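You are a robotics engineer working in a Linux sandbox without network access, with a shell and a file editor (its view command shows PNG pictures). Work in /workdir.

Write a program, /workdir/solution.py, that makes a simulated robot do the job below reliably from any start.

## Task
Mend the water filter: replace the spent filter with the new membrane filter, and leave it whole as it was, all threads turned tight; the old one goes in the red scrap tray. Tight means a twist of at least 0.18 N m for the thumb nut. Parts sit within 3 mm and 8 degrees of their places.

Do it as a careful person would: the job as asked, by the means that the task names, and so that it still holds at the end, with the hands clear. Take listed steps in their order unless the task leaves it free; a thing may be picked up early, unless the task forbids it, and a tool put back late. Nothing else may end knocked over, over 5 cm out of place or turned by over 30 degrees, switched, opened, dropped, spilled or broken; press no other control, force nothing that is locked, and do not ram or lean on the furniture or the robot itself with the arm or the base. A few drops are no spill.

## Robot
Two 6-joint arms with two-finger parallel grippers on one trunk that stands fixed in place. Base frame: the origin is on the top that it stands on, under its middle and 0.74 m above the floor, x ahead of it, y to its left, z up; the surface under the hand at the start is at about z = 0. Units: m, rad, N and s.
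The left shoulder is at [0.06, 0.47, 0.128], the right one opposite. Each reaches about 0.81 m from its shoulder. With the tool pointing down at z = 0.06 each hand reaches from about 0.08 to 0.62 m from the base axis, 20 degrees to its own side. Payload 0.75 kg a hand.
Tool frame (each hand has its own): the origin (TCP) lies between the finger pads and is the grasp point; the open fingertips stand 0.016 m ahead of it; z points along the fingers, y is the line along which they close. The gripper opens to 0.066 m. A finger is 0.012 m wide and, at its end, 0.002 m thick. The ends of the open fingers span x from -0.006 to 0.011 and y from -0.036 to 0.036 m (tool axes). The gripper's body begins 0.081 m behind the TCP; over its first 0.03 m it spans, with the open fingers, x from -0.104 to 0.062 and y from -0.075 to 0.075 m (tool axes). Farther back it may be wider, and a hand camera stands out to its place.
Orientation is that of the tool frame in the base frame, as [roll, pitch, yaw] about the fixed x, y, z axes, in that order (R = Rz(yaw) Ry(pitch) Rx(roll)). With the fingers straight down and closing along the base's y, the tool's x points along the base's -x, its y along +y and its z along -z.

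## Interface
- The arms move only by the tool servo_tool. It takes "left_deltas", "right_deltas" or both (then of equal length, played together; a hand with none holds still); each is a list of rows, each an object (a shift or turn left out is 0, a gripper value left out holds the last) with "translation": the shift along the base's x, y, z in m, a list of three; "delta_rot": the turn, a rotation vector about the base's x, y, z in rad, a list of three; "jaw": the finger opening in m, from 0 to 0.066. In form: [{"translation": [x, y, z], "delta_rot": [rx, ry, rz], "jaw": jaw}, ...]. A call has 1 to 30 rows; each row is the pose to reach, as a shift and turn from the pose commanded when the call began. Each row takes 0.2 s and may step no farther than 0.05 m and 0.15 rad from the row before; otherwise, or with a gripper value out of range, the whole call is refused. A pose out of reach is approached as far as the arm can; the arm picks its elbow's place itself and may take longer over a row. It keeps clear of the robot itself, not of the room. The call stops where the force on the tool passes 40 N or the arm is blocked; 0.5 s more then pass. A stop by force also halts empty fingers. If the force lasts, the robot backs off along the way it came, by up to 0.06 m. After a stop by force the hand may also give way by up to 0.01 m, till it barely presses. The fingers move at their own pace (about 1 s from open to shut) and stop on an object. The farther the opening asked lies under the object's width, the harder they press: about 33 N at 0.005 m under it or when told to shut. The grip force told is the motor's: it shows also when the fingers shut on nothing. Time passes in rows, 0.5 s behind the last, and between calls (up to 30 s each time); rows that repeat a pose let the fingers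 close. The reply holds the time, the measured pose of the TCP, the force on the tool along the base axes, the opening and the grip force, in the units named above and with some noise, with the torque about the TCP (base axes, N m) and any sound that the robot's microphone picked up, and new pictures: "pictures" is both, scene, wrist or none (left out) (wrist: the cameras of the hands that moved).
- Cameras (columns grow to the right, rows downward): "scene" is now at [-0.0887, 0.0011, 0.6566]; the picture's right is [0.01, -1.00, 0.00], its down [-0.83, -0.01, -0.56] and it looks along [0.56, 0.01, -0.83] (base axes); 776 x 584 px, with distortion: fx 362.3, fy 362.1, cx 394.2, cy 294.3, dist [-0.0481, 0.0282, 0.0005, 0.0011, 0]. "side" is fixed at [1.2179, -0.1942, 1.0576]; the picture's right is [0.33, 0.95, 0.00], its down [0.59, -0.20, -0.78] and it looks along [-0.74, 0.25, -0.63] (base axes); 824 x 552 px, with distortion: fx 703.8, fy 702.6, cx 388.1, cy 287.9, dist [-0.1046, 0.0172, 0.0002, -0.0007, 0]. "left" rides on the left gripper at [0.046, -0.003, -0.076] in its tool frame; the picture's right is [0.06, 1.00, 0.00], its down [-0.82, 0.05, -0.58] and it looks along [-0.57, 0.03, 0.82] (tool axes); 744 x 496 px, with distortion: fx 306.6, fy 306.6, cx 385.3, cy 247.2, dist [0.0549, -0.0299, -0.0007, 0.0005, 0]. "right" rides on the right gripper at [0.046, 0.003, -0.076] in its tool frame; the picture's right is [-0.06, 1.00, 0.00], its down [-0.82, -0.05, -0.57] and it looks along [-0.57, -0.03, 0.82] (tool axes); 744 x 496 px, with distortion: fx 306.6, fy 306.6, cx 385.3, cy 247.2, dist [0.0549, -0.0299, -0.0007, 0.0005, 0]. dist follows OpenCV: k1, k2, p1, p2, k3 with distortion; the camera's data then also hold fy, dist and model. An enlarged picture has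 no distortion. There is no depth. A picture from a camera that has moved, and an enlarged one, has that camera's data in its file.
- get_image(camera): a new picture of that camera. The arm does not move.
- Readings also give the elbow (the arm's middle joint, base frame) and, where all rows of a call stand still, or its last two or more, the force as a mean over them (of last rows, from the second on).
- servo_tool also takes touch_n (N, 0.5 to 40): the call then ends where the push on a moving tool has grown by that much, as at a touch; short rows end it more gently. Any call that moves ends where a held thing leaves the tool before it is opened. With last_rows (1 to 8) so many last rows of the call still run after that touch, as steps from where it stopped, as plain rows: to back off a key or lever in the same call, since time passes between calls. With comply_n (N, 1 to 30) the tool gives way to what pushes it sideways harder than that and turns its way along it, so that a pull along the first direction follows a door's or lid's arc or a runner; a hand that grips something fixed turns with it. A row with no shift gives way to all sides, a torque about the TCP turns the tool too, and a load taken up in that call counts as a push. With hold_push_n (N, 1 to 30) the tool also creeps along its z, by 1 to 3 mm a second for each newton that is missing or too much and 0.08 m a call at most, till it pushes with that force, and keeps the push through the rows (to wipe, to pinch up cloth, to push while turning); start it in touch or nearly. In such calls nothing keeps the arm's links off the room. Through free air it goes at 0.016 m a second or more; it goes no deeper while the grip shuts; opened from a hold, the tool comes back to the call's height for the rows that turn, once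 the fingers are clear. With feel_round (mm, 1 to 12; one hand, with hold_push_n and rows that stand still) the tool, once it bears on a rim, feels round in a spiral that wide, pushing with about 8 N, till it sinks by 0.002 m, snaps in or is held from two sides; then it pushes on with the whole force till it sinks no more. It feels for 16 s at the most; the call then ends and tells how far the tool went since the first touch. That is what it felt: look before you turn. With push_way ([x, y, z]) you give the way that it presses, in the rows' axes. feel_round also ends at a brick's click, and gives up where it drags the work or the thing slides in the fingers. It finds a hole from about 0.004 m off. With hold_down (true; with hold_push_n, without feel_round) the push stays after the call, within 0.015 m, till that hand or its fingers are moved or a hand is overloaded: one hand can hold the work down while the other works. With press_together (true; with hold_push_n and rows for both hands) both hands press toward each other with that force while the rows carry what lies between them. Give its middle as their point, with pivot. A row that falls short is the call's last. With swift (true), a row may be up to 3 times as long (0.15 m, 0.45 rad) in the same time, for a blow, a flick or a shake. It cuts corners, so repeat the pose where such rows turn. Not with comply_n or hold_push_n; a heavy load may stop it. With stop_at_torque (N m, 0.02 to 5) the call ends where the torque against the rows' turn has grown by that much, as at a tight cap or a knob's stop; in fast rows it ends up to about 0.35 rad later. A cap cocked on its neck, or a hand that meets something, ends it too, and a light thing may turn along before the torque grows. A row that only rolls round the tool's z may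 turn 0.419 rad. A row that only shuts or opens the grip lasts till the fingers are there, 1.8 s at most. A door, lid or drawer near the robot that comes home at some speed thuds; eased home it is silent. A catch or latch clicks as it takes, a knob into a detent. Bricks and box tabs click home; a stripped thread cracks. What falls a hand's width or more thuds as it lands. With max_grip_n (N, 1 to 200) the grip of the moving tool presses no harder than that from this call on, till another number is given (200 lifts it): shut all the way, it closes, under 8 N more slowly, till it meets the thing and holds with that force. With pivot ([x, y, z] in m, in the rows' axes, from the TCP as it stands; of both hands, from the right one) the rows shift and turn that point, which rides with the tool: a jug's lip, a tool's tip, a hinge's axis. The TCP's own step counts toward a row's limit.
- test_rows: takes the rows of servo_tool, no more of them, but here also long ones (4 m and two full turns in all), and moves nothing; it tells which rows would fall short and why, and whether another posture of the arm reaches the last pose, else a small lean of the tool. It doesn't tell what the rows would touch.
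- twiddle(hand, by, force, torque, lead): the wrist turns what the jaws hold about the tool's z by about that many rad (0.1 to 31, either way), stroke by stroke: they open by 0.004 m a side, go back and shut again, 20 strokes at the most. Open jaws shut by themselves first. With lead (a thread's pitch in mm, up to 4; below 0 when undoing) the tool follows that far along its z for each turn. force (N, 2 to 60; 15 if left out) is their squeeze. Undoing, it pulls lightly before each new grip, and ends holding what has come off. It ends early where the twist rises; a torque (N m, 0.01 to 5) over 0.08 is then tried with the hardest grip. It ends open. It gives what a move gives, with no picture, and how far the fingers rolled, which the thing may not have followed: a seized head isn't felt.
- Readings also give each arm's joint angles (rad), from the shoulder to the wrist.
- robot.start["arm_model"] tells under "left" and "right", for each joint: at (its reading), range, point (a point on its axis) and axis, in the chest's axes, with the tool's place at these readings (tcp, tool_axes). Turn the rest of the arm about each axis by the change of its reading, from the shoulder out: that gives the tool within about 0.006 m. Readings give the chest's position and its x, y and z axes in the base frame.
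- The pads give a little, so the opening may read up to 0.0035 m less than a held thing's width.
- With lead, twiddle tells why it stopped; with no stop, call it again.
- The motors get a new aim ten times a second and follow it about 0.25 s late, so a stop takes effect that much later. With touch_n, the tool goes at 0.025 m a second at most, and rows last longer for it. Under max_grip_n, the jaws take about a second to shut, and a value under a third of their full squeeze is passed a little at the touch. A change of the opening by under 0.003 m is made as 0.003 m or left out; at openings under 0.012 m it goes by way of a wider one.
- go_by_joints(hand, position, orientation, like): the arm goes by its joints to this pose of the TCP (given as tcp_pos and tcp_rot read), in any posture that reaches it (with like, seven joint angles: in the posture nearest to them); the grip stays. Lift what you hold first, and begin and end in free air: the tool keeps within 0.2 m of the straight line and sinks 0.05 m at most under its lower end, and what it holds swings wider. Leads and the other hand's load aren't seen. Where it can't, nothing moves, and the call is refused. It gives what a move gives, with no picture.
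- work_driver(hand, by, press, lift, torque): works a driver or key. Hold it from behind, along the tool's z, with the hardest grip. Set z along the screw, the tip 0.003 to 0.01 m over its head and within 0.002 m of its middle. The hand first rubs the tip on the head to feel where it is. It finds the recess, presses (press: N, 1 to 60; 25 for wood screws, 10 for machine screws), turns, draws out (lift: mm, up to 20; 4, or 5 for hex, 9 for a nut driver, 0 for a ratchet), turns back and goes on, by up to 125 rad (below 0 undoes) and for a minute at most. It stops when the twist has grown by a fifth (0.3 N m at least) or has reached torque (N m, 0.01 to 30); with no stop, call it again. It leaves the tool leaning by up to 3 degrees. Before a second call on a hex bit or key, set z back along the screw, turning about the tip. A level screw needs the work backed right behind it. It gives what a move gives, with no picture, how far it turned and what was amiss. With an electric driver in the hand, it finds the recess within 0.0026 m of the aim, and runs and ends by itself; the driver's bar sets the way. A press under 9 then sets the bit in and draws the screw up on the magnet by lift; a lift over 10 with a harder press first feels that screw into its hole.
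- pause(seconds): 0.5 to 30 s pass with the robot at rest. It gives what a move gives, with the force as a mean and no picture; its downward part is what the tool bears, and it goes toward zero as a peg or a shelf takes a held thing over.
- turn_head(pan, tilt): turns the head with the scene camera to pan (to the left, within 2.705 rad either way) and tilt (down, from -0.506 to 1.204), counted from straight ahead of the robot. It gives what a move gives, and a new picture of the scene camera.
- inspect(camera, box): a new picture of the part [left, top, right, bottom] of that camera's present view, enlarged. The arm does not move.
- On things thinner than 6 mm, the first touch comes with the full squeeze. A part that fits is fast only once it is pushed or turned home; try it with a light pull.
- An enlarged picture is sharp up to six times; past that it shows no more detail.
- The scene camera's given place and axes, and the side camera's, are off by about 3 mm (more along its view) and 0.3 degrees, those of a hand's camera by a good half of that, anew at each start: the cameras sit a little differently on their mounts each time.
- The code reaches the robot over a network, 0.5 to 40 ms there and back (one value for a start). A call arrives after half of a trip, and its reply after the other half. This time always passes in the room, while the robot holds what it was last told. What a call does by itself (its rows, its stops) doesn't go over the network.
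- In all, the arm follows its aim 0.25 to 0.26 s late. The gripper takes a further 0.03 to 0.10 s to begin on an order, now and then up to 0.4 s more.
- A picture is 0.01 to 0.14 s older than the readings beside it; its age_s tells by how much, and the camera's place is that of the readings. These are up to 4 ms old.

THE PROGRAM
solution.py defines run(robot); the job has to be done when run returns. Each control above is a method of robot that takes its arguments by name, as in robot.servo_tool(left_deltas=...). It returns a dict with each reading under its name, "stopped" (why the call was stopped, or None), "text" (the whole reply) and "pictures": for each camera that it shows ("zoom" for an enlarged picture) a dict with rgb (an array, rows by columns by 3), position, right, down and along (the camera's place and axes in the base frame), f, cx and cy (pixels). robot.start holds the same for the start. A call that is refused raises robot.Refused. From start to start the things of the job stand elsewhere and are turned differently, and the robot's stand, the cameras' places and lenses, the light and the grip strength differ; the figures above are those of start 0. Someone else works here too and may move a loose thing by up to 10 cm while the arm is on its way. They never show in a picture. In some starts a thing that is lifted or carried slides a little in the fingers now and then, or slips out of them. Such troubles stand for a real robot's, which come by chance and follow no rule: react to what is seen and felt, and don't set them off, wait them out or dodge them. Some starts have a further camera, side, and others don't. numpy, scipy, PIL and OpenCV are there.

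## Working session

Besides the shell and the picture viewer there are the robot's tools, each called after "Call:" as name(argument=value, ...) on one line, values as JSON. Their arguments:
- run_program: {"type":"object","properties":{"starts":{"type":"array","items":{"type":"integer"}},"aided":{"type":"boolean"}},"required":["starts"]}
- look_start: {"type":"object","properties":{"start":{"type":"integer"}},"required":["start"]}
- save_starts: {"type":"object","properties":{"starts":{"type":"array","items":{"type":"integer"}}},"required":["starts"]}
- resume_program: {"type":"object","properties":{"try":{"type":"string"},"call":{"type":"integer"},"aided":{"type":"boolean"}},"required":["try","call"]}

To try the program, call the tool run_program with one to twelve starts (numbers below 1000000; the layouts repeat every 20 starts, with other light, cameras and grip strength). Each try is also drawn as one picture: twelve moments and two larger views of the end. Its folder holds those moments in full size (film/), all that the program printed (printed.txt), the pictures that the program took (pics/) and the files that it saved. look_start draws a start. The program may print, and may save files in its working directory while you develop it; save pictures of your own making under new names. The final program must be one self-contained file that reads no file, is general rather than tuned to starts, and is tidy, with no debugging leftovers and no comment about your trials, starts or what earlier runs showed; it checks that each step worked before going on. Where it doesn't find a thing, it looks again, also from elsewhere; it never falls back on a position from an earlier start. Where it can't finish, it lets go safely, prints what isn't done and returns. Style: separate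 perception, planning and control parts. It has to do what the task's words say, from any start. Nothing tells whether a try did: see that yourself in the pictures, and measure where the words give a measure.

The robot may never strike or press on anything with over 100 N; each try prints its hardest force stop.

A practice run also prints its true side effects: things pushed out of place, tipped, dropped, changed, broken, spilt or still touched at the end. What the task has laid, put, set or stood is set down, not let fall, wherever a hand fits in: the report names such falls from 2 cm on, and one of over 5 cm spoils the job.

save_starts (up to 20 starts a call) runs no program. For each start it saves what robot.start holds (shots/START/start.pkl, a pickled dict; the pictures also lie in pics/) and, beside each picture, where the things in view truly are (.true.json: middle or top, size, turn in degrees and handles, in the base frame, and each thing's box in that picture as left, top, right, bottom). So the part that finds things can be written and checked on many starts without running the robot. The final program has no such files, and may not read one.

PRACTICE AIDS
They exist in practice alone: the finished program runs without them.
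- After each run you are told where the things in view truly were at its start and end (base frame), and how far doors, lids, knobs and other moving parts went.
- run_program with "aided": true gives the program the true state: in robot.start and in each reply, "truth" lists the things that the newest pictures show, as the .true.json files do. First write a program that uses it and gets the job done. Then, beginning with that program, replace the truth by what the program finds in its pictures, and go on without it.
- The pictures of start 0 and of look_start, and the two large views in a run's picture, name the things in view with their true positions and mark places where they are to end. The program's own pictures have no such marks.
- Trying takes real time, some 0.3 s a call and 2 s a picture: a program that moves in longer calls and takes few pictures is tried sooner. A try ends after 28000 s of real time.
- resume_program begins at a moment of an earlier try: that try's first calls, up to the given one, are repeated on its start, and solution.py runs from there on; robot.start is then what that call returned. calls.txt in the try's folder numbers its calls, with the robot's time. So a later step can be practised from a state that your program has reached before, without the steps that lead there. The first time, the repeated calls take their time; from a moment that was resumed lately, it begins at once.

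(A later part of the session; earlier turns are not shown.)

Call:
run_program(starts=[40,56,65,66,84,2113,2114,90,91,92,93,94], aided=true)

```text
start 40: the program ran to its end; ended at 985 s after 707 calls; force stops 0; side effects: none; picture: runs/020_start40/film.png
truly, at the start (base frame, m): sediment filter middle [0.32, 0.09, 0.098], turned -90.0 degrees; carbon filter middle [0.32, 0.027, 0.098], turned -90.0 degrees; new membrane filter middle [0.31, -0.265, 0.084], turned -90.0 degrees; polishing filter middle [0.32, -0.099, 0.098], turned -90.0 degrees; clamp bar middle [0.32, -0.005, 0.153], turned -90.0 degrees; thumb nut middle [0.32, 0.145, 0.166], turned -90.0 degrees; pipe link middle [0.32, 0.058, 0.175], turned -90.0 degrees; thumb nut middle [0.32, -0.155, 0.166], turned -90.0 degrees; pipe link middle [0.32, -0.068, 0.175], turned -90.0 degrees; spent filter middle [0.32, -0.036, 0.098], turned -90.0 degrees; filter scrap top [0.31, 0.263, 0.013], turned -90.0 degrees; filter rack middle [0.32, -0.005, 0.093], turned -90.0 degrees; blue kit board middle [0.31, -0.005, 0.012], turned -90.0 degrees; red scrap tray middle [0.31, 0.263, 0.027], turned -90.0 degrees
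truly, at the end (base frame, m): sediment filter middle [0.32, 0.09, 0.098], turned -90.0 degrees; carbon filter middle [0.32, 0.027, 0.098], turned -90.0 degrees; new membrane filter middle [0.32, -0.036, 0.098], turned -89.0 degrees; polishing filter middle [0.32, -0.099, 0.098], turned -90.0 degrees; clamp bar middle [0.321, -0.005, 0.153], turned -90.0 degrees; thumb nut middle [0.32, 0.146, 0.166], turned -64.0 degrees; pipe link middle [0.32, 0.059, 0.175], turned -90.0 degrees; thumb nut middle [0.321, -0.154, 0.166], turned -178.0 degrees; pipe link middle [0.32, -0.067, 0.175], turned -89.0 degrees; spent filter middle [0.311, 0.264, 0.088], turned -92.0 degrees; filter scrap top [0.31, 0.263, 0.013], turned -90.0 degrees; red scrap tray middle [0.31, 0.263, 0.027], turned -90.0 degrees; filter leaflet middle [0.583, 0.344, 0.133], turned -91.0 degrees
The right thumb nut is tight: 0.32 N m.
The left thumb nut is tight: 0.38 N m.
calls 707 clock 984.9 real 4789

start 56: the program ran to its end; ended at 1031 s after 761 calls; force stops 0; side effects: none; picture: runs/020_start56/film.png
truly, at the start (base frame, m): sediment filter middle [0.32, 0.09, 0.098], turned -90.0 degrees; carbon filter middle [0.32, 0.027, 0.098], turned -90.0 degrees; new membrane filter middle [0.348, -0.227, 0.084], turned -24.0 degrees; polishing filter middle [0.32, -0.099, 0.098], turned -90.0 degrees; clamp bar middle [0.32, -0.005, 0.153], turned -90.0 degrees; thumb nut middle [0.32, 0.145, 0.166], turned -90.0 degrees; pipe link middle [0.32, 0.058, 0.175], turned -90.0 degrees; thumb nut middle [0.32, -0.155, 0.166], turned -90.0 degrees; pipe link middle [0.32, -0.068, 0.175], turned -90.0 degrees; spent filter middle [0.32, -0.036, 0.098], turned -90.0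 degrees; filter scrap top [0.31, 0.263, 0.013], turned -90.0 degrees; filter rack middle [0.32, -0.005, 0.093], turned -90.0 degrees; blue kit board middle [0.31, -0.005, 0.012], turned -90.0 degrees; red scrap tray middle [0.31, 0.263, 0.027], turned -90.0 degrees; filter leaflet middle [0.581, 0.331, 0.133], turned -90.0 degrees
truly, at the end (base frame, m): sediment filter middle [0.32, 0.091, 0.098], turned -90.0 degrees; carbon filter middle [0.32, 0.028, 0.098], turned -90.0 degrees; new membrane filter middle [0.32, -0.035, 0.098], turned -90.0 degrees; polishing filter middle [0.32, -0.099, 0.098], turned -90.0 degrees; clamp bar middle [0.319, -0.005, 0.153], turned -90.0 degrees; thumb nut middle [0.32, 0.146, 0.166], turned -71.0 degrees; pipe link middle [0.32, 0.059, 0.175], turned -90.0 degrees; thumb nut middle [0.32, -0.154, 0.166], turned -168.0 degrees; pipe link middle [0.32, -0.067, 0.175], turned -90.0 degrees; spent filter middle [0.308, 0.264, 0.088], turned -90.0 degrees; filter scrap top [0.31, 0.263, 0.013], turned -90.0 degrees; red scrap tray middle [0.31, 0.263, 0.027], turned -90.0 degrees; filter leaflet middle [0.581, 0.331, 0.133], turned -90.0 degrees
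The right thumb nut is tight: 0.33 N m.
The left thumb nut is tight: 0.32 N m.
calls 761 clock 1031.4 real 4771

start 65: the program ran to its end; ended at 1059 s after 763 calls; force stops 0; side effects: none; picture: runs/020_start65/film.png
truly, at the start (base frame, m): sediment filter middle [0.32, 0.09, 0.098], turned -90.0 degrees; carbon filter middle [0.32, 0.027, 0.098], turned -90.0 degrees; new membrane filter middle [0.31, -0.265, 0.084], turned -90.0 degrees; polishing filter middle [0.32, -0.099, 0.098], turned -90.0 degrees; clamp bar middle [0.32, -0.005, 0.153], turned -90.0 degrees; thumb nut middle [0.32, 0.145, 0.166], turned -90.0 degrees; pipe link middle [0.32, 0.058, 0.175], turned -90.0 degrees; thumb nut middle [0.32, -0.155, 0.166], turned -90.0 degrees; pipe link middle [0.32, -0.068, 0.175], turned -90.0 degrees; spent filter middle [0.32, -0.036, 0.098], turned -90.0 degrees; filter scrap top [0.31, 0.263, 0.013], turned -90.0 degrees; filter rack middle [0.32, -0.005, 0.093], turned -90.0 degrees; blue kit board middle [0.31, -0.005, 0.012], turned -90.0 degrees; red scrap tray middle [0.31, 0.263, 0.027], turned -90.0 degrees; filter leaflet middle [0.574, 0.324, 0.133], turned -92.0 degrees
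truly, at the end (base frame, m): sediment filter middle [0.318, 0.091, 0.098], turned -90.0 degrees; carbon filter middle [0.318, 0.028, 0.098], turned -90.0 degrees; new membrane filter middle [0.317, -0.036, 0.098], turned -90.0 degrees; polishing filter middle [0.318, -0.098, 0.098], turned -90.0 degrees; clamp bar middle [0.317, -0.005, 0.153], turned -90.0 degrees; thumb nut middle [0.318, 0.146, 0.166], turned -58.0 degrees; pipe link middle [0.318, 0.059, 0.175], turned -90.0 degrees; thumb nut middle [0.318, -0.154, 0.166], turned -174.0 degrees; pipe link middle [0.318, -0.067, 0.175], turned -89.0 degrees; spent filter middle [0.309, 0.264, 0.088], turned -90.0 degrees; filter scrap top [0.31, 0.263, 0.013], turned -90.0 degrees; red scrap tray middle [0.31, 0.263, 0.027], turned -90.0 degrees; filter leaflet middle [0.574, 0.324, 0.133], turned -92.0 degrees
While trying to put the clamp bar back: the right arm was stopped in row 3 (right hand): the held thing left the tool; the commanded pose is now the measured one.
The right thumb nut is tight: 0.33 N m.
The left thumb nut is tight: 0.33 N m.
calls 763 clock 1058.6 real 4824

start 66: the program ran to its end; ended at 989 s after 713 calls; force stops 0; side effects: none; picture: runs/020_start66/film.png
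truly, at the start (base frame, m): sediment filter middle [0.32, 0.09, 0.098], turned -90.0 degrees; carbon filter middle [0.32, 0.027, 0.098], turned -90.0 degrees; new membrane filter middle [0.31, -0.265, 0.084], turned -90.0 degrees; polishing filter middle [0.32, -0.099, 0.098], turned -90.0 degrees; clamp bar middle [0.32, -0.005, 0.153], turned -90.0 degrees; thumb nut middle [0.32, 0.145, 0.166], turned -90.0 degrees; pipe link middle [0.32, 0.058, 0.175], turned -90.0 degrees; thumb nut middle [0.32, -0.155, 0.166], turned -90.0 degrees; pipe link middle [0.32, -0.068, 0.175], turned -90.0 degrees; spent filter middle [0.32, -0.036, 0.098], turned -90.0 degrees; filter scrap top [0.31, 0.263, 0.013], turned -90.0 degrees; filter rack middle [0.32, -0.005, 0.093], turned -90.0 degrees; red scrap tray middle [0.31, 0.263, 0.027], turned -90.0 degrees; blue kit board middle [0.31, -0.005, 0.012], turned -90.0 degrees; filter leaflet middle [0.575, 0.345, 0.133], turned -93.0 degrees
truly, at the end (base frame, m): sediment filter middle [0.321, 0.089, 0.098], turned -90.0 degrees; carbon filter middle [0.321, 0.026, 0.098], turned -90.0 degrees; new membrane filter middle [0.32, -0.036, 0.098], turned -90.0 degrees; polishing filter middle [0.32, -0.1, 0.098], turned -90.0 degrees; clamp bar middle [0.321, -0.004, 0.153], turned -90.0 degrees; thumb nut middle [0.321, 0.145, 0.166], turned -77.0 degrees; pipe link middle [0.321, 0.058, 0.175], turned -90.0 degrees; thumb nut middle [0.32, -0.155, 0.166], turned -159.0 degrees; pipe link middle [0.32, -0.068, 0.175], turned -90.0 degrees; spent filter middle [0.306, 0.263, 0.088], turned -90.0 degrees; filter scrap top [0.31, 0.263, 0.013], turned -90.0 degrees; red scrap tray middle [0.31, 0.263, 0.027], turned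 -90.0 degrees; filter leaflet middle [0.575, 0.345, 0.133], turned -93.0 degrees
The right thumb nut is tight: 0.32 N m.
The left thumb nut is tight: 0.37 N m.
calls 713 clock 989.4 real 4618

start 84: the program ran to its end; ended at 1000 s after 710 calls; force stops 0; side effects: none; picture: runs/020_start84/film.png
truly, at the start (base frame, m): sediment filter middle [0.32, 0.04, 0.098], turned -90.0 degrees; carbon filter middle [0.32, -0.023, 0.098], turned -90.0 degrees; new membrane filter middle [0.31, -0.315, 0.084], turned -90.0 degrees; polishing filter middle [0.32, -0.149, 0.098], turned -90.0 degrees; clamp bar middle [0.32, -0.055, 0.153], turned -90.0 degrees; thumb nut middle [0.32, 0.095, 0.166], turned -90.0 degrees; pipe link middle [0.32, 0.008, 0.175], turned -90.0 degrees; thumb nut middle [0.32, -0.205, 0.166], turned -90.0 degrees; pipe link middle [0.32, -0.118, 0.175], turned -90.0 degrees; spent filter middle [0.32, -0.086, 0.098], turned -90.0 degrees; filter scrap top [0.31, 0.213, 0.013], turned -90.0 degrees; filter rack middle [0.32, -0.055, 0.093], turned -90.0 degrees; blue kit board middle [0.31, -0.055, 0.012], turned -90.0 degrees; filter leaflet middle [0.575, 0.299, 0.133], turned -88.0 degrees; red scrap tray middle [0.31, 0.213, 0.027], turned -90.0 degrees
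truly, at the end (base frame, m): sediment filter middle [0.32, 0.04, 0.098], turned -90.0 degrees; carbon filter middle [0.32, -0.023, 0.098], turned -90.0 degrees; new membrane filter middle [0.319, -0.086, 0.098], turned -90.0 degrees; polishing filter middle [0.319, -0.149, 0.098], turned -90.0 degrees; clamp bar middle [0.32, -0.054, 0.153], turned -90.0 degrees; thumb nut middle [0.32, 0.096, 0.166], turned -61.0 degrees; pipe link middle [0.32, 0.009, 0.175], turned -90.0 degrees; thumb nut middle [0.319, -0.204, 0.166], turned -153.0 degrees; pipe link middle [0.319, -0.117, 0.175], turned -90.0 degrees; spent filter middle [0.307, 0.214, 0.088], turned -91.0 degrees; filter scrap top [0.31, 0.213, 0.013], turned -90.0 degrees; red scrap tray middle [0.31, 0.213, 0.027], turned -90.0 degrees; filter leaflet middle [0.575, 0.299, 0.133], turned -88.0 degrees; filter rack middle [0.32, -0.054, 0.093], turned -90.0 degrees; blue kit board middle [0.31, -0.055, 0.012], turned -90.0 degrees
The right thumb nut is tight: 0.32 N m.
The left thumb nut is tight: 0.33 N m.
calls 710 clock 999.6 real 4727

start 2113: the program ran to its end; ended at 1030 s after 737 calls; force stops 0; side effects: none; picture: runs/020_start2113/film.png
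truly, at the start (base frame, m): sediment filter middle [0.27, 0.09, 0.098], turned -90.0 degrees; carbon filter middle [0.27, 0.027, 0.098], turned -90.0 degrees; new membrane filter middle [0.26, -0.265, 0.084], turned -90.0 degrees; polishing filter middle [0.27, -0.099, 0.098], turned -90.0 degrees; clamp bar middle [0.27, -0.005, 0.153], turned -90.0 degrees; thumb nut middle [0.27, 0.145, 0.166], turned -90.0 degrees; pipe link middle [0.27, 0.058, 0.175], turned -90.0 degrees; thumb nut middle [0.27, -0.155, 0.166], turned -90.0 degrees; pipe link middle [0.27, -0.068, 0.175], turned -90.0 degrees; spent filter middle [0.27, -0.036, 0.098], turned -90.0 degrees; filter scrap top [0.26, 0.263, 0.013], turned -90.0 degrees; filter rack middle [0.27, -0.005, 0.093], turned -90.0 degrees; red scrap tray middle [0.26, 0.263, 0.027], turned -90.0 degrees; blue kit board middle [0.26, -0.005, 0.012], turned -90.0 degrees; filter leaflet middle [0.525, 0.335, 0.133], turned -87.0 degrees
truly, at the end (base frame, m): sediment filter middle [0.27, 0.09, 0.098], turned -90.0 degrees; carbon filter middle [0.269, 0.027, 0.098], turned -90.0 degrees; new membrane filter middle [0.268, -0.036, 0.098], turned -89.0 degrees; polishing filter middle [0.269, -0.099, 0.098], turned -90.0 degrees; clamp bar middle [0.268, -0.005, 0.153], turned -90.0 degrees; thumb nut middle [0.27, 0.146, 0.166], turned -56.0 degrees; pipe link middle [0.269, 0.059, 0.175], turned -91.0 degrees; thumb nut middle [0.268, -0.154, 0.166], turned -180.0 degrees; pipe link middle [0.269, -0.067, 0.175], turned -90.0 degrees; spent filter middle [0.258, 0.264, 0.088], turned -90.0 degrees; filter scrap top [0.26, 0.263, 0.013], turned -90.0 degrees; red scrap tray middle [0.26, 0.263, 0.027], turned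 -90.0 degrees; filter leaflet middle [0.525, 0.335, 0.133], turned -87.0 degrees
While trying to put the right thumb nut on: the right thumb nut is not seen in its place.
The right thumb nut is tight: 0.31 N m.
The left thumb nut is tight: 0.27 N m.
calls 737 clock 1030.4 real 4995

start 2114: the program ran to its end; ended at 1019 s after 737 calls; force stops 0; side effects: none; picture: runs/020_start2114/film.png
truly, at the start (base frame, m): sediment filter middle [0.32, 0.09, 0.098], turned -90.0 degrees; carbon filter middle [0.32, 0.027, 0.098], turned -90.0 degrees; new membrane filter middle [0.31, -0.265, 0.084], turned -90.0 degrees; polishing filter middle [0.32, -0.099, 0.098], turned -90.0 degrees; clamp bar middle [0.32, -0.005, 0.153], turned -90.0 degrees; thumb nut middle [0.32, 0.145, 0.166], turned -90.0 degrees; pipe link middle [0.32, 0.058, 0.175], turned -90.0 degrees; thumb nut middle [0.32, -0.155, 0.166], turned -90.0 degrees; pipe link middle [0.32, -0.068, 0.175], turned -90.0 degrees; spent filter middle [0.32, -0.036, 0.098], turned -90.0 degrees; filter scrap top [0.31, 0.263, 0.013], turned -90.0 degrees; filter rack middle [0.32, -0.005, 0.093], turned -90.0 degrees; blue kit board middle [0.31, -0.005, 0.012], turned -90.0 degrees; red scrap tray middle [0.31, 0.263, 0.027], turned -90.0 degrees; filter leaflet middle [0.578, 0.325, 0.133], turned -93.0 degrees
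truly, at the end (base frame, m): sediment filter middle [0.321, 0.09, 0.098], turned -89.0 degrees; carbon filter middle [0.322, 0.027, 0.098], turned -89.0 degrees; new membrane filter middle [0.323, -0.036, 0.098], turned -89.0 degrees; polishing filter middle [0.323, -0.099, 0.098], turned -89.0 degrees; clamp bar middle [0.322, -0.003, 0.153], turned -89.0 degrees; thumb nut middle [0.321, 0.146, 0.166], turned -58.0 degrees; pipe link middle [0.321, 0.059, 0.175], turned -90.0 degrees; thumb nut middle [0.323, -0.154, 0.166], turned -161.0 degrees; pipe link middle [0.323, -0.067, 0.175], turned -89.0 degrees; spent filter middle [0.311, 0.266, 0.088], turned -90.0 degrees; filter scrap top [0.311, 0.263, 0.013], turned -90.0 degrees; red scrap tray middle [0.311, 0.263, 0.027], turned -90.0 degrees; filter leaflet middle [0.578, 0.325, 0.133], turned -93.0 degrees
The right thumb nut is tight: 0.27 N m.
The left thumb nut is tight: 0.33 N m.
calls 737 clock 1019.4 real 4775

start 90: the program ran to its end; ended at 1010 s after 711 calls; force stops 0; side effects: none; picture: runs/020_start90/film.png
truly, at the start (base frame, m): sediment filter middle [0.32, 0.09, 0.098], turned -90.0 degrees; carbon filter middle [0.32, 0.027, 0.098], turned -90.0 degrees; new membrane filter middle [0.31, -0.265, 0.084], turned -90.0 degrees; polishing filter middle [0.32, -0.099, 0.098], turned -90.0 degrees; clamp bar middle [0.32, -0.005, 0.153], turned -90.0 degrees; thumb nut middle [0.32, 0.145, 0.166], turned -90.0 degrees; pipe link middle [0.32, 0.058, 0.175], turned -90.0 degrees; thumb nut middle [0.32, -0.155, 0.166], turned -90.0 degrees; pipe link middle [0.32, -0.068, 0.175], turned -90.0 degrees; spent filter middle [0.32, -0.036, 0.098], turned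 -90.0 degrees; filter scrap top [0.31, 0.263, 0.013], turned -90.0 degrees; filter rack middle [0.32, -0.005, 0.093], turned -90.0 degrees; blue kit board middle [0.31, -0.005, 0.012], turned -90.0 degrees; red scrap tray middle [0.31, 0.263, 0.027], turned -90.0 degrees; filter leaflet middle [0.572, 0.347, 0.133], turned -89.0 degrees
truly, at the end (base frame, m): sediment filter middle [0.321, 0.091, 0.098], turned -90.0 degrees; carbon filter middle [0.321, 0.028, 0.098], turned -90.0 degrees; new membrane filter middle [0.32, -0.035, 0.098], turned -90.0 degrees; polishing filter middle [0.321, -0.098, 0.098], turned -90.0 degrees; clamp bar middle [0.321, -0.004, 0.153], turned -90.0 degrees; thumb nut middle [0.321, 0.146, 0.166], turned -60.0 degrees; pipe link middle [0.321, 0.059, 0.175], turned -90.0 degrees; thumb nut middle [0.321, -0.154, 0.166], turned 177.0 degrees; pipe link middle [0.321, -0.067, 0.175], turned -89.0 degrees; spent filter middle [0.308, 0.266, 0.088], turned -90.0 degrees; filter scrap top [0.31, 0.263, 0.013], turned -90.0 degrees; red scrap tray middle [0.31, 0.263, 0.027], turned -90.0 degrees; filter leaflet middle [0.572, 0.347, 0.133], turned -89.0 degrees
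The right thumb nut is tight: 0.31 N m.
The left thumb nut is tight: 0.34 N m.
calls 711 clock 1010.0 real 4671

start 91: the program ran to its end; ended at 1018 s after 737 calls; force stops 0; side effects: none; picture: runs/020_start91/film.png
truly, at the start (base frame, m): sediment filter middle [0.27, 0.09, 0.098], turned -90.0 degrees; carbon filter middle [0.27, 0.027, 0.098], turned -90.0 degrees; new membrane filter middle [0.301, -0.22, 0.084], turned -17.0 degrees; polishing filter middle [0.27, -0.099, 0.098], turned -90.0 degrees; clamp bar middle [0.27, -0.005, 0.153], turned -90.0 degrees; thumb nut middle [0.27, 0.145, 0.166], turned -90.0 degrees; pipe link middle [0.27, 0.058, 0.175], turned -90.0 degrees; thumb nut middle [0.27, -0.155, 0.166], turned -90.0 degrees; pipe link middle [0.27, -0.068, 0.175], turned -90.0 degrees; spent filter middle [0.27, -0.036, 0.098], turned -90.0 degrees; filter scrap top [0.26, 0.263, 0.013], turned -90.0 degrees; filter rack middle [0.27, -0.005, 0.093], turned -90.0 degrees; blue kit board middle [0.26, -0.005, 0.012], turned -90.0 degrees; red scrap tray middle [0.26, 0.263, 0.027], turned -90.0 degrees; filter leaflet middle [0.521, 0.328, 0.133], turned -90.0 degrees
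truly, at the end (base frame, m): sediment filter middle [0.27, 0.09, 0.098], turned -90.0 degrees; carbon filter middle [0.27, 0.027, 0.098], turned -90.0 degrees; new membrane filter middle [0.269, -0.037, 0.098], turned -91.0 degrees; polishing filter middle [0.27, -0.099, 0.098], turned -90.0 degrees; clamp bar middle [0.269, -0.006, 0.153], turned -90.0 degrees; thumb nut middle [0.27, 0.145, 0.166], turned -64.0 degrees; pipe link middle [0.27, 0.058, 0.175], turned -90.0 degrees; thumb nut middle [0.27, -0.155, 0.166], turned 162.0 degrees; pipe link middle [0.27, -0.068, 0.175], turned -89.0 degrees; spent filter middle [0.26, 0.265, 0.088], turned -89.0 degrees; filter scrap top [0.26, 0.263, 0.013], turned -90.0 degrees; red scrap tray middle [0.26, 0.263, 0.027], turned -90.0 degrees; filter leaflet middle [0.521, 0.328, 0.133], turned -90.0 degrees
The right thumb nut is tight: 0.32 N m.
The left thumb nut is tight: 0.32 N m.
calls 737 clock 1017.9 real 4803

start 92: the program ran to its end; ended at 1016 s after 719 calls; force stops 0; side effects: none; picture: runs/020_start92/film.png
truly, at the start (base frame, m): sediment filter middle [0.32, 0.09, 0.098], turned -90.0 degrees; carbon filter middle [0.32, 0.027, 0.098], turned -90.0 degrees; new membrane filter middle [0.31, -0.265, 0.084], turned -90.0 degrees; polishing filter middle [0.32, -0.099, 0.098], turned -90.0 degrees; clamp bar middle [0.32, -0.005, 0.153], turned -90.0 degrees; thumb nut middle [0.32, 0.145, 0.166], turned -90.0 degrees; pipe link middle [0.32, 0.058, 0.175], turned -90.0 degrees; thumb nut middle [0.32, -0.155, 0.166], turned -90.0 degrees; pipe link middle [0.32, -0.068, 0.175], turned -90.0 degrees; spent filter middle [0.32, -0.036, 0.098], turned -90.0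 degrees; filter scrap top [0.31, 0.263, 0.013], turned -90.0 degrees; filter rack middle [0.32, -0.005, 0.093], turned -90.0 degrees; blue kit board middle [0.31, -0.005, 0.012], turned -90.0 degrees; red scrap tray middle [0.31, 0.263, 0.027], turned -90.0 degrees; filter leaflet middle [0.57, 0.321, 0.133], turned -91.0 degrees
truly, at the end (base frame, m): sediment filter middle [0.321, 0.088, 0.098], turned -91.0 degrees; carbon filter middle [0.32, 0.025, 0.098], turned -91.0 degrees; new membrane filter middle [0.318, -0.038, 0.098], turned -91.0 degrees; polishing filter middle [0.318, -0.101, 0.098], turned -91.0 degrees; clamp bar middle [0.318, -0.007, 0.153], turned -91.0 degrees; thumb nut middle [0.321, 0.144, 0.166], turned -58.0 degrees; pipe link middle [0.32, 0.057, 0.175], turned -91.0 degrees; thumb nut middle [0.317, -0.156, 0.166], turned -160.0 degrees; pipe link middle [0.318, -0.069, 0.175], turned -91.0 degrees; spent filter middle [0.309, 0.265, 0.088], turned -91.0 degrees; filter scrap top [0.31, 0.263, 0.013], turned -90.0 degrees; red scrap tray middle [0.31, 0.263, 0.027], turned -90.0 degrees; filter leaflet middle [0.57, 0.321, 0.133], turned -91.0 degrees
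The right thumb nut is tight: 0.33 N m.
The left thumb nut is tight: 0.32 N m.
calls 719 clock 1016.2 real 4782

start 93: the program ran to its end; ended at 983 s after 690 calls; force stops 0; side effects: none; picture: runs/020_start93/film.png
truly, at the start (base frame, m): sediment filter middle [0.27, 0.09, 0.098], turned -90.0 degrees; carbon filter middle [0.27, 0.027, 0.098], turned -90.0 degrees; new membrane filter middle [0.26, -0.265, 0.084], turned -90.0 degrees; polishing filter middle [0.27, -0.099, 0.098], turned -90.0 degrees; clamp bar middle [0.27, -0.005, 0.153], turned -90.0 degrees; thumb nut middle [0.27, 0.145, 0.166], turned -90.0 degrees; pipe link middle [0.27, 0.058, 0.175], turned -90.0 degrees; thumb nut middle [0.27, -0.155, 0.166], turned -90.0 degrees; pipe link middle [0.27, -0.068, 0.175], turned -90.0 degrees; spent filter middle [0.27, -0.036, 0.098], turned -90.0 degrees; filter scrap top [0.26, 0.263, 0.013], turned -90.0 degrees; filter rack middle [0.27, -0.005, 0.093], turned -90.0 degrees; blue kit board middle [0.26, -0.005, 0.012], turned -90.0 degrees; red scrap tray middle [0.26, 0.263, 0.027], turned -90.0 degrees; filter leaflet middle [0.525, 0.335, 0.133], turned -87.0 degrees
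truly, at the end (base frame, m): sediment filter middle [0.271, 0.09, 0.098], turned -90.0 degrees; carbon filter middle [0.271, 0.027, 0.098], turned -90.0 degrees; new membrane filter middle [0.27, -0.037, 0.098], turned -89.0 degrees; polishing filter middle [0.27, -0.099, 0.098], turned -90.0 degrees; clamp bar middle [0.272, -0.004, 0.153], turned -90.0 degrees; thumb nut middle [0.272, 0.145, 0.166], turned -59.0 degrees; pipe link middle [0.271, 0.058, 0.175], turned -91.0 degrees; thumb nut middle [0.27, -0.155, 0.166], turned 177.0 degrees; pipe link middle [0.27, -0.068, 0.175], turned -90.0 degrees; spent filter middle [0.259, 0.266, 0.088], turned -90.0 degrees; filter scrap top [0.26, 0.263, 0.013], turned -90.0 degrees; red scrap tray middle [0.26, 0.263, 0.027], turned -90.0 degrees; filter leaflet middle [0.525, 0.335, 0.133], turned -87.0 degrees
The right thumb nut is tight: 0.32 N m.
The left thumb nut is tight: 0.33 N m.
calls 690 clock 982.6 real 4589

start 94: the program ran to its end; ended at 1034 s after 742 calls; force stops 0; side effects: none; picture: runs/020_start94/film.png
truly, at the start (base frame, m): sediment filter middle [0.32, 0.09, 0.098], turned -90.0 degrees; carbon filter middle [0.32, 0.027, 0.098], turned -90.0 degrees; new membrane filter middle [0.31, -0.265, 0.084], turned -90.0 degrees; polishing filter middle [0.32, -0.099, 0.098], turned -90.0 degrees; clamp bar middle [0.32, -0.005, 0.153], turned -90.0 degrees; thumb nut middle [0.32, 0.145, 0.166], turned -90.0 degrees; pipe link middle [0.32, 0.058, 0.175], turned -90.0 degrees; thumb nut middle [0.32, -0.155, 0.166], turned -90.0 degrees; pipe link middle [0.32, -0.068, 0.175], turned -90.0 degrees; spent filter middle [0.32, -0.036, 0.098], turned -90.0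 degrees; filter scrap top [0.31, 0.263, 0.013], turned -90.0 degrees; filter rack middle [0.32, -0.005, 0.093], turned -90.0 degrees; red scrap tray middle [0.31, 0.263, 0.027], turned -90.0 degrees; blue kit board middle [0.31, -0.005, 0.012], turned -90.0 degrees; filter leaflet middle [0.578, 0.325, 0.133], turned -93.0 degrees
truly, at the end (base frame, m): sediment filter middle [0.321, 0.09, 0.098], turned -90.0 degrees; carbon filter middle [0.321, 0.027, 0.098], turned -90.0 degrees; new membrane filter middle [0.322, -0.037, 0.098], turned -89.0 degrees; polishing filter middle [0.322, -0.099, 0.098], turned -90.0 degrees; clamp bar middle [0.32, -0.005, 0.153], turned -90.0 degrees; thumb nut middle [0.321, 0.145, 0.166], turned -73.0 degrees; pipe link middle [0.321, 0.058, 0.175], turned -90.0 degrees; thumb nut middle [0.322, -0.155, 0.166], turned -180.0 degrees; pipe link middle [0.322, -0.068, 0.175], turned -90.0 degrees; spent filter middle [0.31, 0.265, 0.088], turned -90.0 degrees; filter scrap top [0.311, 0.263, 0.013], turned -90.0 degrees; red scrap tray middle [0.311, 0.263, 0.027], turned -90.0 degrees; filter leaflet middle [0.578, 0.325, 0.133], turned -93.0 degrees
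The right thumb nut is tight: 0.33 N m.
The left thumb nut is tight: 0.32 N m.
calls 742 clock 1033.9 real 4812
```

```bash
cd /workdir; grep -h "is tight" runs/01[1248]_*/trace.txt runs/020_*/trace.txt | sed 's/.*tight: //' | sort | uniq -c; f=runs/020_start2113/trace.txt; n=$(grep -n "left thumb nut is tight" $f | cut -d: -f1); sed -n "$((n-32)),$((n))p" $f | cut -c1-150;  f=runs/020_start2114/trace.txt; n=$(grep -n "right thumb nut is tight" $f | cut -d: -f1); sed -n "$((n-22)),$((n))p" $f | cut -c1-150
```

```text
      1 0.26 N m.
      3 0.27 N m.
      1 0.29 N m.
      1 0.30 N m.
      6 0.31 N m.
     20 0.32 N m.
     34 0.33 N m.
     22 0.34 N m.
     15 0.35 N m.
      7 0.36 N m.
      4 0.37 N m.
      2 0.38 N m.
      3 0.39 N m.
      1 0.41 N m.
      2 0.44 N m.
#642 t908 l wind -1.74 lag 8.8 Tz 0.1 twist 0.069 moved [-0.2 0.1 -0.1] [0.5 149.2 177.7] w 0.0281
#643 t909 l wind -1.45 lag 8.9 Tz 0.06 twist 0.049 moved [-0.1 0.1 -0.0] [0.4 149.4 177.7] w 0.0281
#644 t910 l wind -1.16 lag 4.1 Tz 0.06 twist 0.025 moved [-0.2 0.2 -0.1] [0.1 149.6 177.6] w 0.0281
#645 t911 l wind -0.87 lag 8.5 Tz 0.08 twist 0.057 moved [-0.0 0.2 -0.1] [0.1 149.8 177.5] w 0.0281
#646 t912 l wind -0.58 lag 8.7 Tz 0.06 twist 0.048 moved [0.2 0.2 -0.0] [0.4 150.0 177.5] w 0.0281
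#647 t913 l wind -0.29 lag 7.7 Tz 0.07 twist 0.048 moved [0.1 0.1 0.0] [0.5 150.1 177.5] w 0.0281
#648 t914 l wind 0.00 lag 16.7 Tz 0.18 twist 0.148 moved [0.2 0.1 -0.1] [0.7 150.2 177.4] w 0.0281
#650 t916 l grip (0.045399999999999996,) moved [-0.1 -0.6 -0.1][-0.1 -0.1 -0.2] w 0.0448
#650 t916 l settle [0.4 0.3 1.4][-0.7 -0.2 -0.0] -> [0.4 0.3 1.4][-0.7 -0.2 -0.0]
#651 t919 l wind -2.90 lag -5.4 Tz -0.01 twist -0.057 moved [-0.3 0.6 0.1] [0.3 150.2 177.4] w 0.0448
#652 t919 l look True 0.88/629 corr [0.0 0.3 -0.1][0.0 -0.0 0.0] | left thumb nut err[0.0 -0.4 0.8] z158.3 tilt 0.0/0 0.74/70;
#653 t920 l settle [0.9 -0.5 1.4][-0.8 -0.3 0.0] -> [0.5 -0.1 0.9][-0.7 -0.2 -0.0]
#655 t922 l grip (0,) moved [0.5 0.2 0.1][-0.0 0.0 -0.0] w 0.0289
#656 t923 l wind -2.86 lag 16.3 Tz 0.15 twist 0.131 moved [0.0 -0.0 0.0] [1.1 150.2 178.0] w 0.0289
#657 t924 l wind -2.83 lag 14.3 Tz 0.2 twist 0.146 moved [0.0 -0.0 0.0] [1.1 150.2 178.0] w 0.0289
#658 t926 l wind -2.80 lag 13.3 Tz 0.21 twist 0.146 moved [0.0 -0.0 0.0] [1.1 150.2 178.0] w 0.0289
#659 t927 l wind -2.77 lag 17.0 Tz 0.29 twist 0.205 moved [-0.1 0.2 -0.1] [1.0 150.4 177.9] w 0.0289
#660 t928 l wind -2.74 lag 19.3 Tz 0.32 twist 0.231 moved [0.0 -0.0 0.0] [1.0 150.3 177.9] w 0.0289
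#661 t930 l wind -2.71 lag 21.1 Tz 0.3 twist 0.230 moved [0.0 -0.0 0.1] [1.1 150.3 178.0] w 0.0289
#662 t931 l wind -2.68 lag 18.3 Tz 0.32 twist 0.226 moved [0.0 -0.0 -0.0] [1.1 150.3 178.0] w 0.0289
#663 t932 l wind -2.65 lag 27.0 Tz 0.33 twist 0.275 moved [0.0 -0.0 0.0] [1.1 150.3 178.0] w 0.0289
#664 t934 l wind -2.62 lag 26.1 Tz 0.36 twist 0.285 moved [0.0 0.1 0.0] [1.1 150.4 178.0] w 0.0289
#665 t935 l wind -2.59 lag 25.4 Tz 0.32 twist 0.262 moved [0.0 0.1 -0.0] [1.1 150.5 178.0] w 0.0289
#666 t936 l wind -2.56 lag 23.7 Tz 0.34 twist 0.263 moved [0.1 -0.0 -0.0] [1.2 150.5 178.0] w 0.0289
#667 t938 l wind -2.53 lag 20.1 Tz 0.28 twist 0.215 moved [0.0 0.2 0.1] [1.2 150.7 178.1] w 0.0289
#668 t939 l wind -2.50 lag 15.3 Tz 0.22 twist 0.161 moved [0.0 -0.0 -0.0] [1.2 150.7 178.1] w 0.0285
#669 t940 l wind -2.47 lag 13.9 Tz 0.19 twist 0.139 moved [0.1 0.1 0.0] [1.3 150.8 178.1] w 0.0285
#670 t942 l wind -2.44 lag 7.9 Tz 0.18 twist 0.104 moved [0.2 -0.0 0.0] [1.5 150.7 178.1] w 0.0281
#671 t943 l wind -2.41 lag 14.5 Tz 0.16 twist 0.127 moved [-0.0 0.1 0.1] [1.5 150.8 178.2] w 0.0281
#673 t945 l grip (0.045399999999999996,) moved [0.0 0.1 -0.0][0.1 -0.0 -0.1] w 0.0452
#674 t946 l move [1.4 150.6 222.6] miss [0.4 0.3 0.6][-0.2 -0.2 -0.0]
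#675 t946 l look True 0.91/630 corr [-0.0 0.1 -0.2][-0.0 -0.1 0.0] | left thumb nut err[-0.1 -0.5 0.7] z158.2 tilt 0.0/0 0.82/49;
#675 t946 PRINT The left thumb nut is tight: 0.27 N m.
#505 t720 r look True 0.84/730 corr [-0.0 0.1 0.4][-0.0 -0.0 0.0] | right thumb nut err[-0.5 -0.1 0.5] z158.0 tilt 0.0/0 0.74/67;
#506 t721 r settle [0.4 0.5 -0.2][1.0 -1.2 0.0] -> [0.4 0.6 -0.8][0.4 -0.8 -0.1]
#508 t722 r grip (0,) moved [-0.0 0.2 -0.1][0.1 -0.1 -0.0] w 0.0289
#509 t724 r wind -2.87 lag 16.2 Tz 0.18 twist 0.146 moved [0.0 0.0 0.1] [0.8 -150.3 179.3] w 0.0289
#510 t725 r wind -2.84 lag 17.4 Tz 0.19 twist 0.157 moved [0.0 0.1 -0.0] [0.8 -150.2 179.3] w 0.0289
#511 t726 r wind -2.81 lag 13.7 Tz 0.19 twist 0.138 moved [0.0 -0.1 -0.1] [0.8 -150.3 179.2] w 0.0289
#512 t728 r wind -2.78 lag 17.3 Tz 0.23 twist 0.177 moved [-0.1 0.1 0.1] [0.7 -150.2 179.2] w 0.0289
#513 t729 r wind -2.75 lag 16.0 Tz 0.23 twist 0.170 moved [0.0 -0.0 -0.1] [0.7 -150.3 179.1] w 0.0289
#514 t730 r wind -2.72 lag 21.0 Tz 0.28 twist 0.220 moved [0.0 -0.0 -0.0] [0.7 -150.3 179.1] w 0.0289
#515 t732 r wind -2.69 lag 25.4 Tz 0.32 twist 0.262 moved [0.0 0.0 0.0] [0.7 -150.3 179.1] w 0.0289
#516 t733 r wind -2.66 lag 26.9 Tz 0.36 twist 0.289 moved [-0.1 0.1 0.1] [0.6 -150.2 179.2] w 0.0289
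#517 t735 r wind -2.63 lag 25.2 Tz 0.33 twist 0.266 moved [0.0 -0.0 -0.1] [0.6 -150.2 179.1] w 0.0289
#518 t736 r wind -2.60 lag 26.3 Tz 0.36 twist 0.287 moved [-0.0 0.0 -0.0] [0.6 -150.2 179.1] w 0.0289
#519 t737 r wind -2.57 lag 23.9 Tz 0.31 twist 0.249 moved [-0.0 0.1 0.1] [0.6 -150.1 179.1] w 0.0289
#520 t739 r wind -2.54 lag 19.0 Tz 0.32 twist 0.230 moved [0.0 0.0 0.0] [0.6 -150.1 179.1] w 0.0289
#521 t740 r wind -2.51 lag 19.0 Tz 0.27 twist 0.205 moved [0.1 -0.0 -0.0] [0.7 -150.1 179.1] w 0.0286
#522 t741 r wind -2.48 lag 18.5 Tz 0.32 twist 0.227 moved [0.1 0.1 -0.0] [0.8 -150.0 179.1] w 0.0286
#523 t743 r wind -2.45 lag 18.7 Tz 0.26 twist 0.198 moved [-0.0 -0.0 -0.0] [0.8 -150.0 179.1] w 0.0286
#524 t744 r wind -2.42 lag 17.6 Tz 0.24 twist 0.183 moved [0.0 0.0 0.1] [0.8 -150.0 179.2] w 0.0284
#526 t746 r grip (0.045399999999999996,) moved [0.0 -0.0 -0.0][0.0 0.0 -0.0] w 0.0454
#527 t747 r move [1.8 -149.0 222.5] miss [-1.1 -0.7 1.7][-0.1 0.1 0.1]
#528 t747 r look True 0.87/771 corr [-0.4 -0.1 0.1][-0.0 0.0 0.1] | right thumb nut err[-0.5 -0.2 0.5] z158.0 tilt 0.0/0 0.85/52;
#528 t747 PRINT The right thumb nut is tight: 0.27 N m.
```

```bash
cd /workdir; f=runs/020_start65/trace.txt; n=$(grep -n "PRINT While" $f | head -1| cut -d: -f1); sed -n "$((n-14)),$((n+22))p" $f | cut -c1-210; grep -c MISSED runs/020_*/trace.txt; grep -c "look False" runs/020_*/trace.txt
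```

```text
#334 t502 r settle [-0.3 0.5 -1.0][0.1 -0.1 -0.1] -> [-0.3 0.5 -1.0][0.1 -0.1 -0.1]
#336 t504 r grip (0,) moved [-0.2 -0.3 -0.4][0.1 -0.0 -0.1] w 0.0376
#337 t506 r move [-116.8 -32.1 75.6] miss [0.1 1.9 4.6][0.4 0.2 0.1]
#338 t506 r look True 0.77/238 corr [-0.3 -0.1 -0.1][0.1 0.0 0.0] | clamp bar err[-0.5 -0.4 0.2] z57.6 tilt 0.2/0 yaw -0.1/0 0.96/399; hold [-0.1 -0.0 -0.5][-0.1 -0.1 0.1]
#339 t512 r go [0.0 0.8 214.6] miss [-0.1 -0.7 4.3][0.4 -0.2 0.1] q [ 1.04  0.55  0.83  0.1   1.59 -0.49] lean 9
#340 t512 r look True 0.98/250 corr [-0.2 0.1 -0.1][0.1 0.1 -0.0] | clamp bar err[-0.2 -0.4 0.3] z192.8 tilt 0.7/1 yaw -0.2/0 0.96/391; hold [0.9 0.0 3.2][-0.0 0.2 0.1]
#341 t517 l go [-1.0 259.4 236.3] miss [0.7 0.6 -0.3][0.2 0.1 -0.1] q [ 0.71 -0.11  1.66  0.01  1.54 -0.85] lean 0
#342 t517 l look True 0.87/842 corr [-0.0 0.2 0.7][-0.1 0.1 0.1] | clamp bar err[-0.6 -0.4 0.3] z192.8 tilt 0.7/1 yaw -0.3/0 0.96/189;
#343 t520 r move [-0.3 -0.6 199.6] miss [-0.6 0.5 2.1][0.4 -0.0 0.3]
#344 t520 r look True 0.93/258 corr [-0.1 -0.1 -0.3][-0.0 0.1 0.0] | clamp bar err[-0.8 0.3 -0.2] z177.3 tilt 0.3/0 yaw -0.1/0 0.92/377; hold [0.7 0.1 3.5][-0.4 0.1 0.3]
#345 t520 l look True 0.77/748 corr [0.5 -0.5 -0.1][-0.1 0.0 0.0] | clamp bar err[-0.6 0.4 -0.4] z177.0 tilt 0.3/0 yaw -0.0/0 0.83/175;
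#351 t526 r settle [-0.2 0.4 3.0][0.3 -0.5 0.3] -> [0.3 0.2 -0.4][-0.3 -0.1 -0.2]
#352 t527 r push -3.0 moved [0.2 0.2 -6.6][-0.7 0.4 -0.0] [-0.5 -0.5 196.1] F [-1.9, -2.2, -1.2] w 0.0374
#353 t529      !! servo_tool stopped in row 3 (right hand): the held thing left the tool; the commanded pose is now the measured one None
#353 t529 PRINT While trying to put the clamp bar back: the right arm was stopped in row 3 (right hand): the held thing left the tool; the commanded pose is now the measured one.
#354 t530 l move [1.5 258.5 280.6] miss [-1.4 0.7 1.3][-0.0 0.4 0.0]
#356 t532 r grip (0,) moved [-0.2 0.2 0.2][0.1 0.0 0.0] w 0.0
#357 t533 r grip (0.0531,) moved [-0.1 0.1 -0.1][-0.0 -0.0 0.0] w 0.0532
#358 t535 r move [-3.3 0.3 232.5] miss [0.8 -0.3 3.1][0.4 -0.2 0.1]
#360 t541 l go [-79.4 376.9 300.0] miss [0.4 -0.3 0.0][-0.0 -0.0 0.0] q [ 0.52 -0.51  1.81  0.    1.8   0.53] lean 0
#361 t546 r go [-79.2 -363.8 299.6] miss [0.1 0.4 0.4][-0.1 0.0 0.1] q [ 0.52 -0.49  1.8   0.02  1.81  0.56] lean 0
#364 t546    find True fitted clamp bar:-
#364 t546    recovered
#365 t555 r go [0.0 0.9 208.5] miss [-0.3 -0.1 2.6][0.6 0.2 -0.1] q [ 1.06  0.62  0.71  0.05  1.71 -0.47] lean 4
#366 t555 r look True 0.94/762 corr [-0.3 -0.0 -0.2][0.1 0.2 -0.1] | clamp bar err[0.0 0.3 -0.1] z148.3 tilt 0.0/0 yaw -0.1/0 0.98/253;
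#367 t557 r move [-0.8 1.9 177.7] miss [0.2 -0.8 -0.1][0.2 -0.2 -0.3]
#368 t557 r look True 0.92/794 corr [-0.2 -0.1 -0.3][-0.0 0.1 0.0] | clamp bar err[0.2 0.2 -0.1] z148.4 tilt 0.0/0 yaw -0.0/0 0.93/276;
#368 t557 r settle [0.6 -0.8 0.2][0.2 -0.3 -0.2] -> [0.6 -0.8 0.2][0.2 -0.3 -0.2]
#369 t558 r move [-0.6 1.7 167.5] miss [0.2 -0.6 -1.5][-0.3 0.1 -0.1]
#370 t559 r settle [0.2 -0.7 -1.5][-0.3 0.1 -0.1] -> [0.1 0.6 1.2][0.1 0.1 -0.1]
#372 t562 r grip (0,) moved [-0.0 -0.1 -1.4][-0.1 0.0 0.0] w 0.0376
#373 t563 r push -3.0 moved [0.1 0.1 -0.3][0.0 -0.0 -0.1] [-0.5 0.6 163.2] F [4.3, 8.6, 16.3] w 0.0376
#374 t564 r push -5.0 moved [-0.0 -0.1 -0.1][0.0 -0.0 0.0] [-0.5 0.5 163.1] F [-2.7, -3.6, 12.5] w 0.0376
#375 t565 r push -8.0 moved [0.0 0.1 -0.0][0.0 -0.0 0.0] [-0.5 0.6 163.1] F [-1.5, -2.7, 15.7] w 0.0376
#376 t565 r look True 0.91/453 corr [-0.3 -0.0 0.2][-0.0 0.1 0.1] | clamp bar err[0.0 -0.1 0.2] z148.6 tilt 0.2/0 yaw 0.0/0 0.92/267; hold [0.4 -0.1 -0.4][0.2 0.1 -0.1]
#378 t567 r grip (0.0531,) moved [-0.5 -0.9 -1.2][-0.0 -0.0 0.0] w 0.0536
#379 t568 r move [-2.5 -1.9 206.9] miss [1.1 1.7 0.3][0.0 0.0 -0.1]
runs/020_start2113/trace.txt:0
runs/020_start2114/trace.txt:1
runs/020_start40/trace.txt:0
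runs/020_start56/trace.txt:0
runs/020_start65/trace.txt:0
runs/020_start66/trace.txt:0
runs/020_start84/trace.txt:0
runs/020_start90/trace.txt:0
runs/020_start91/trace.txt:1
runs/020_start92/trace.txt:0
runs/020_start93/trace.txt:0
runs/020_start94/trace.txt:0
runs/020_start2113/trace.txt:6
runs/020_start2114/trace.txt:6
runs/020_start40/trace.txt:6
runs/020_start56/trace.txt:6
runs/020_start65/trace.txt:6
runs/020_start66/trace.txt:6
runs/020_start84/trace.txt:8
runs/020_start90/trace.txt:6
runs/020_start91/trace.txt:4
runs/020_start92/trace.txt:6
runs/020_start93/trace.txt:5
runs/020_start94/trace.txt:6
```

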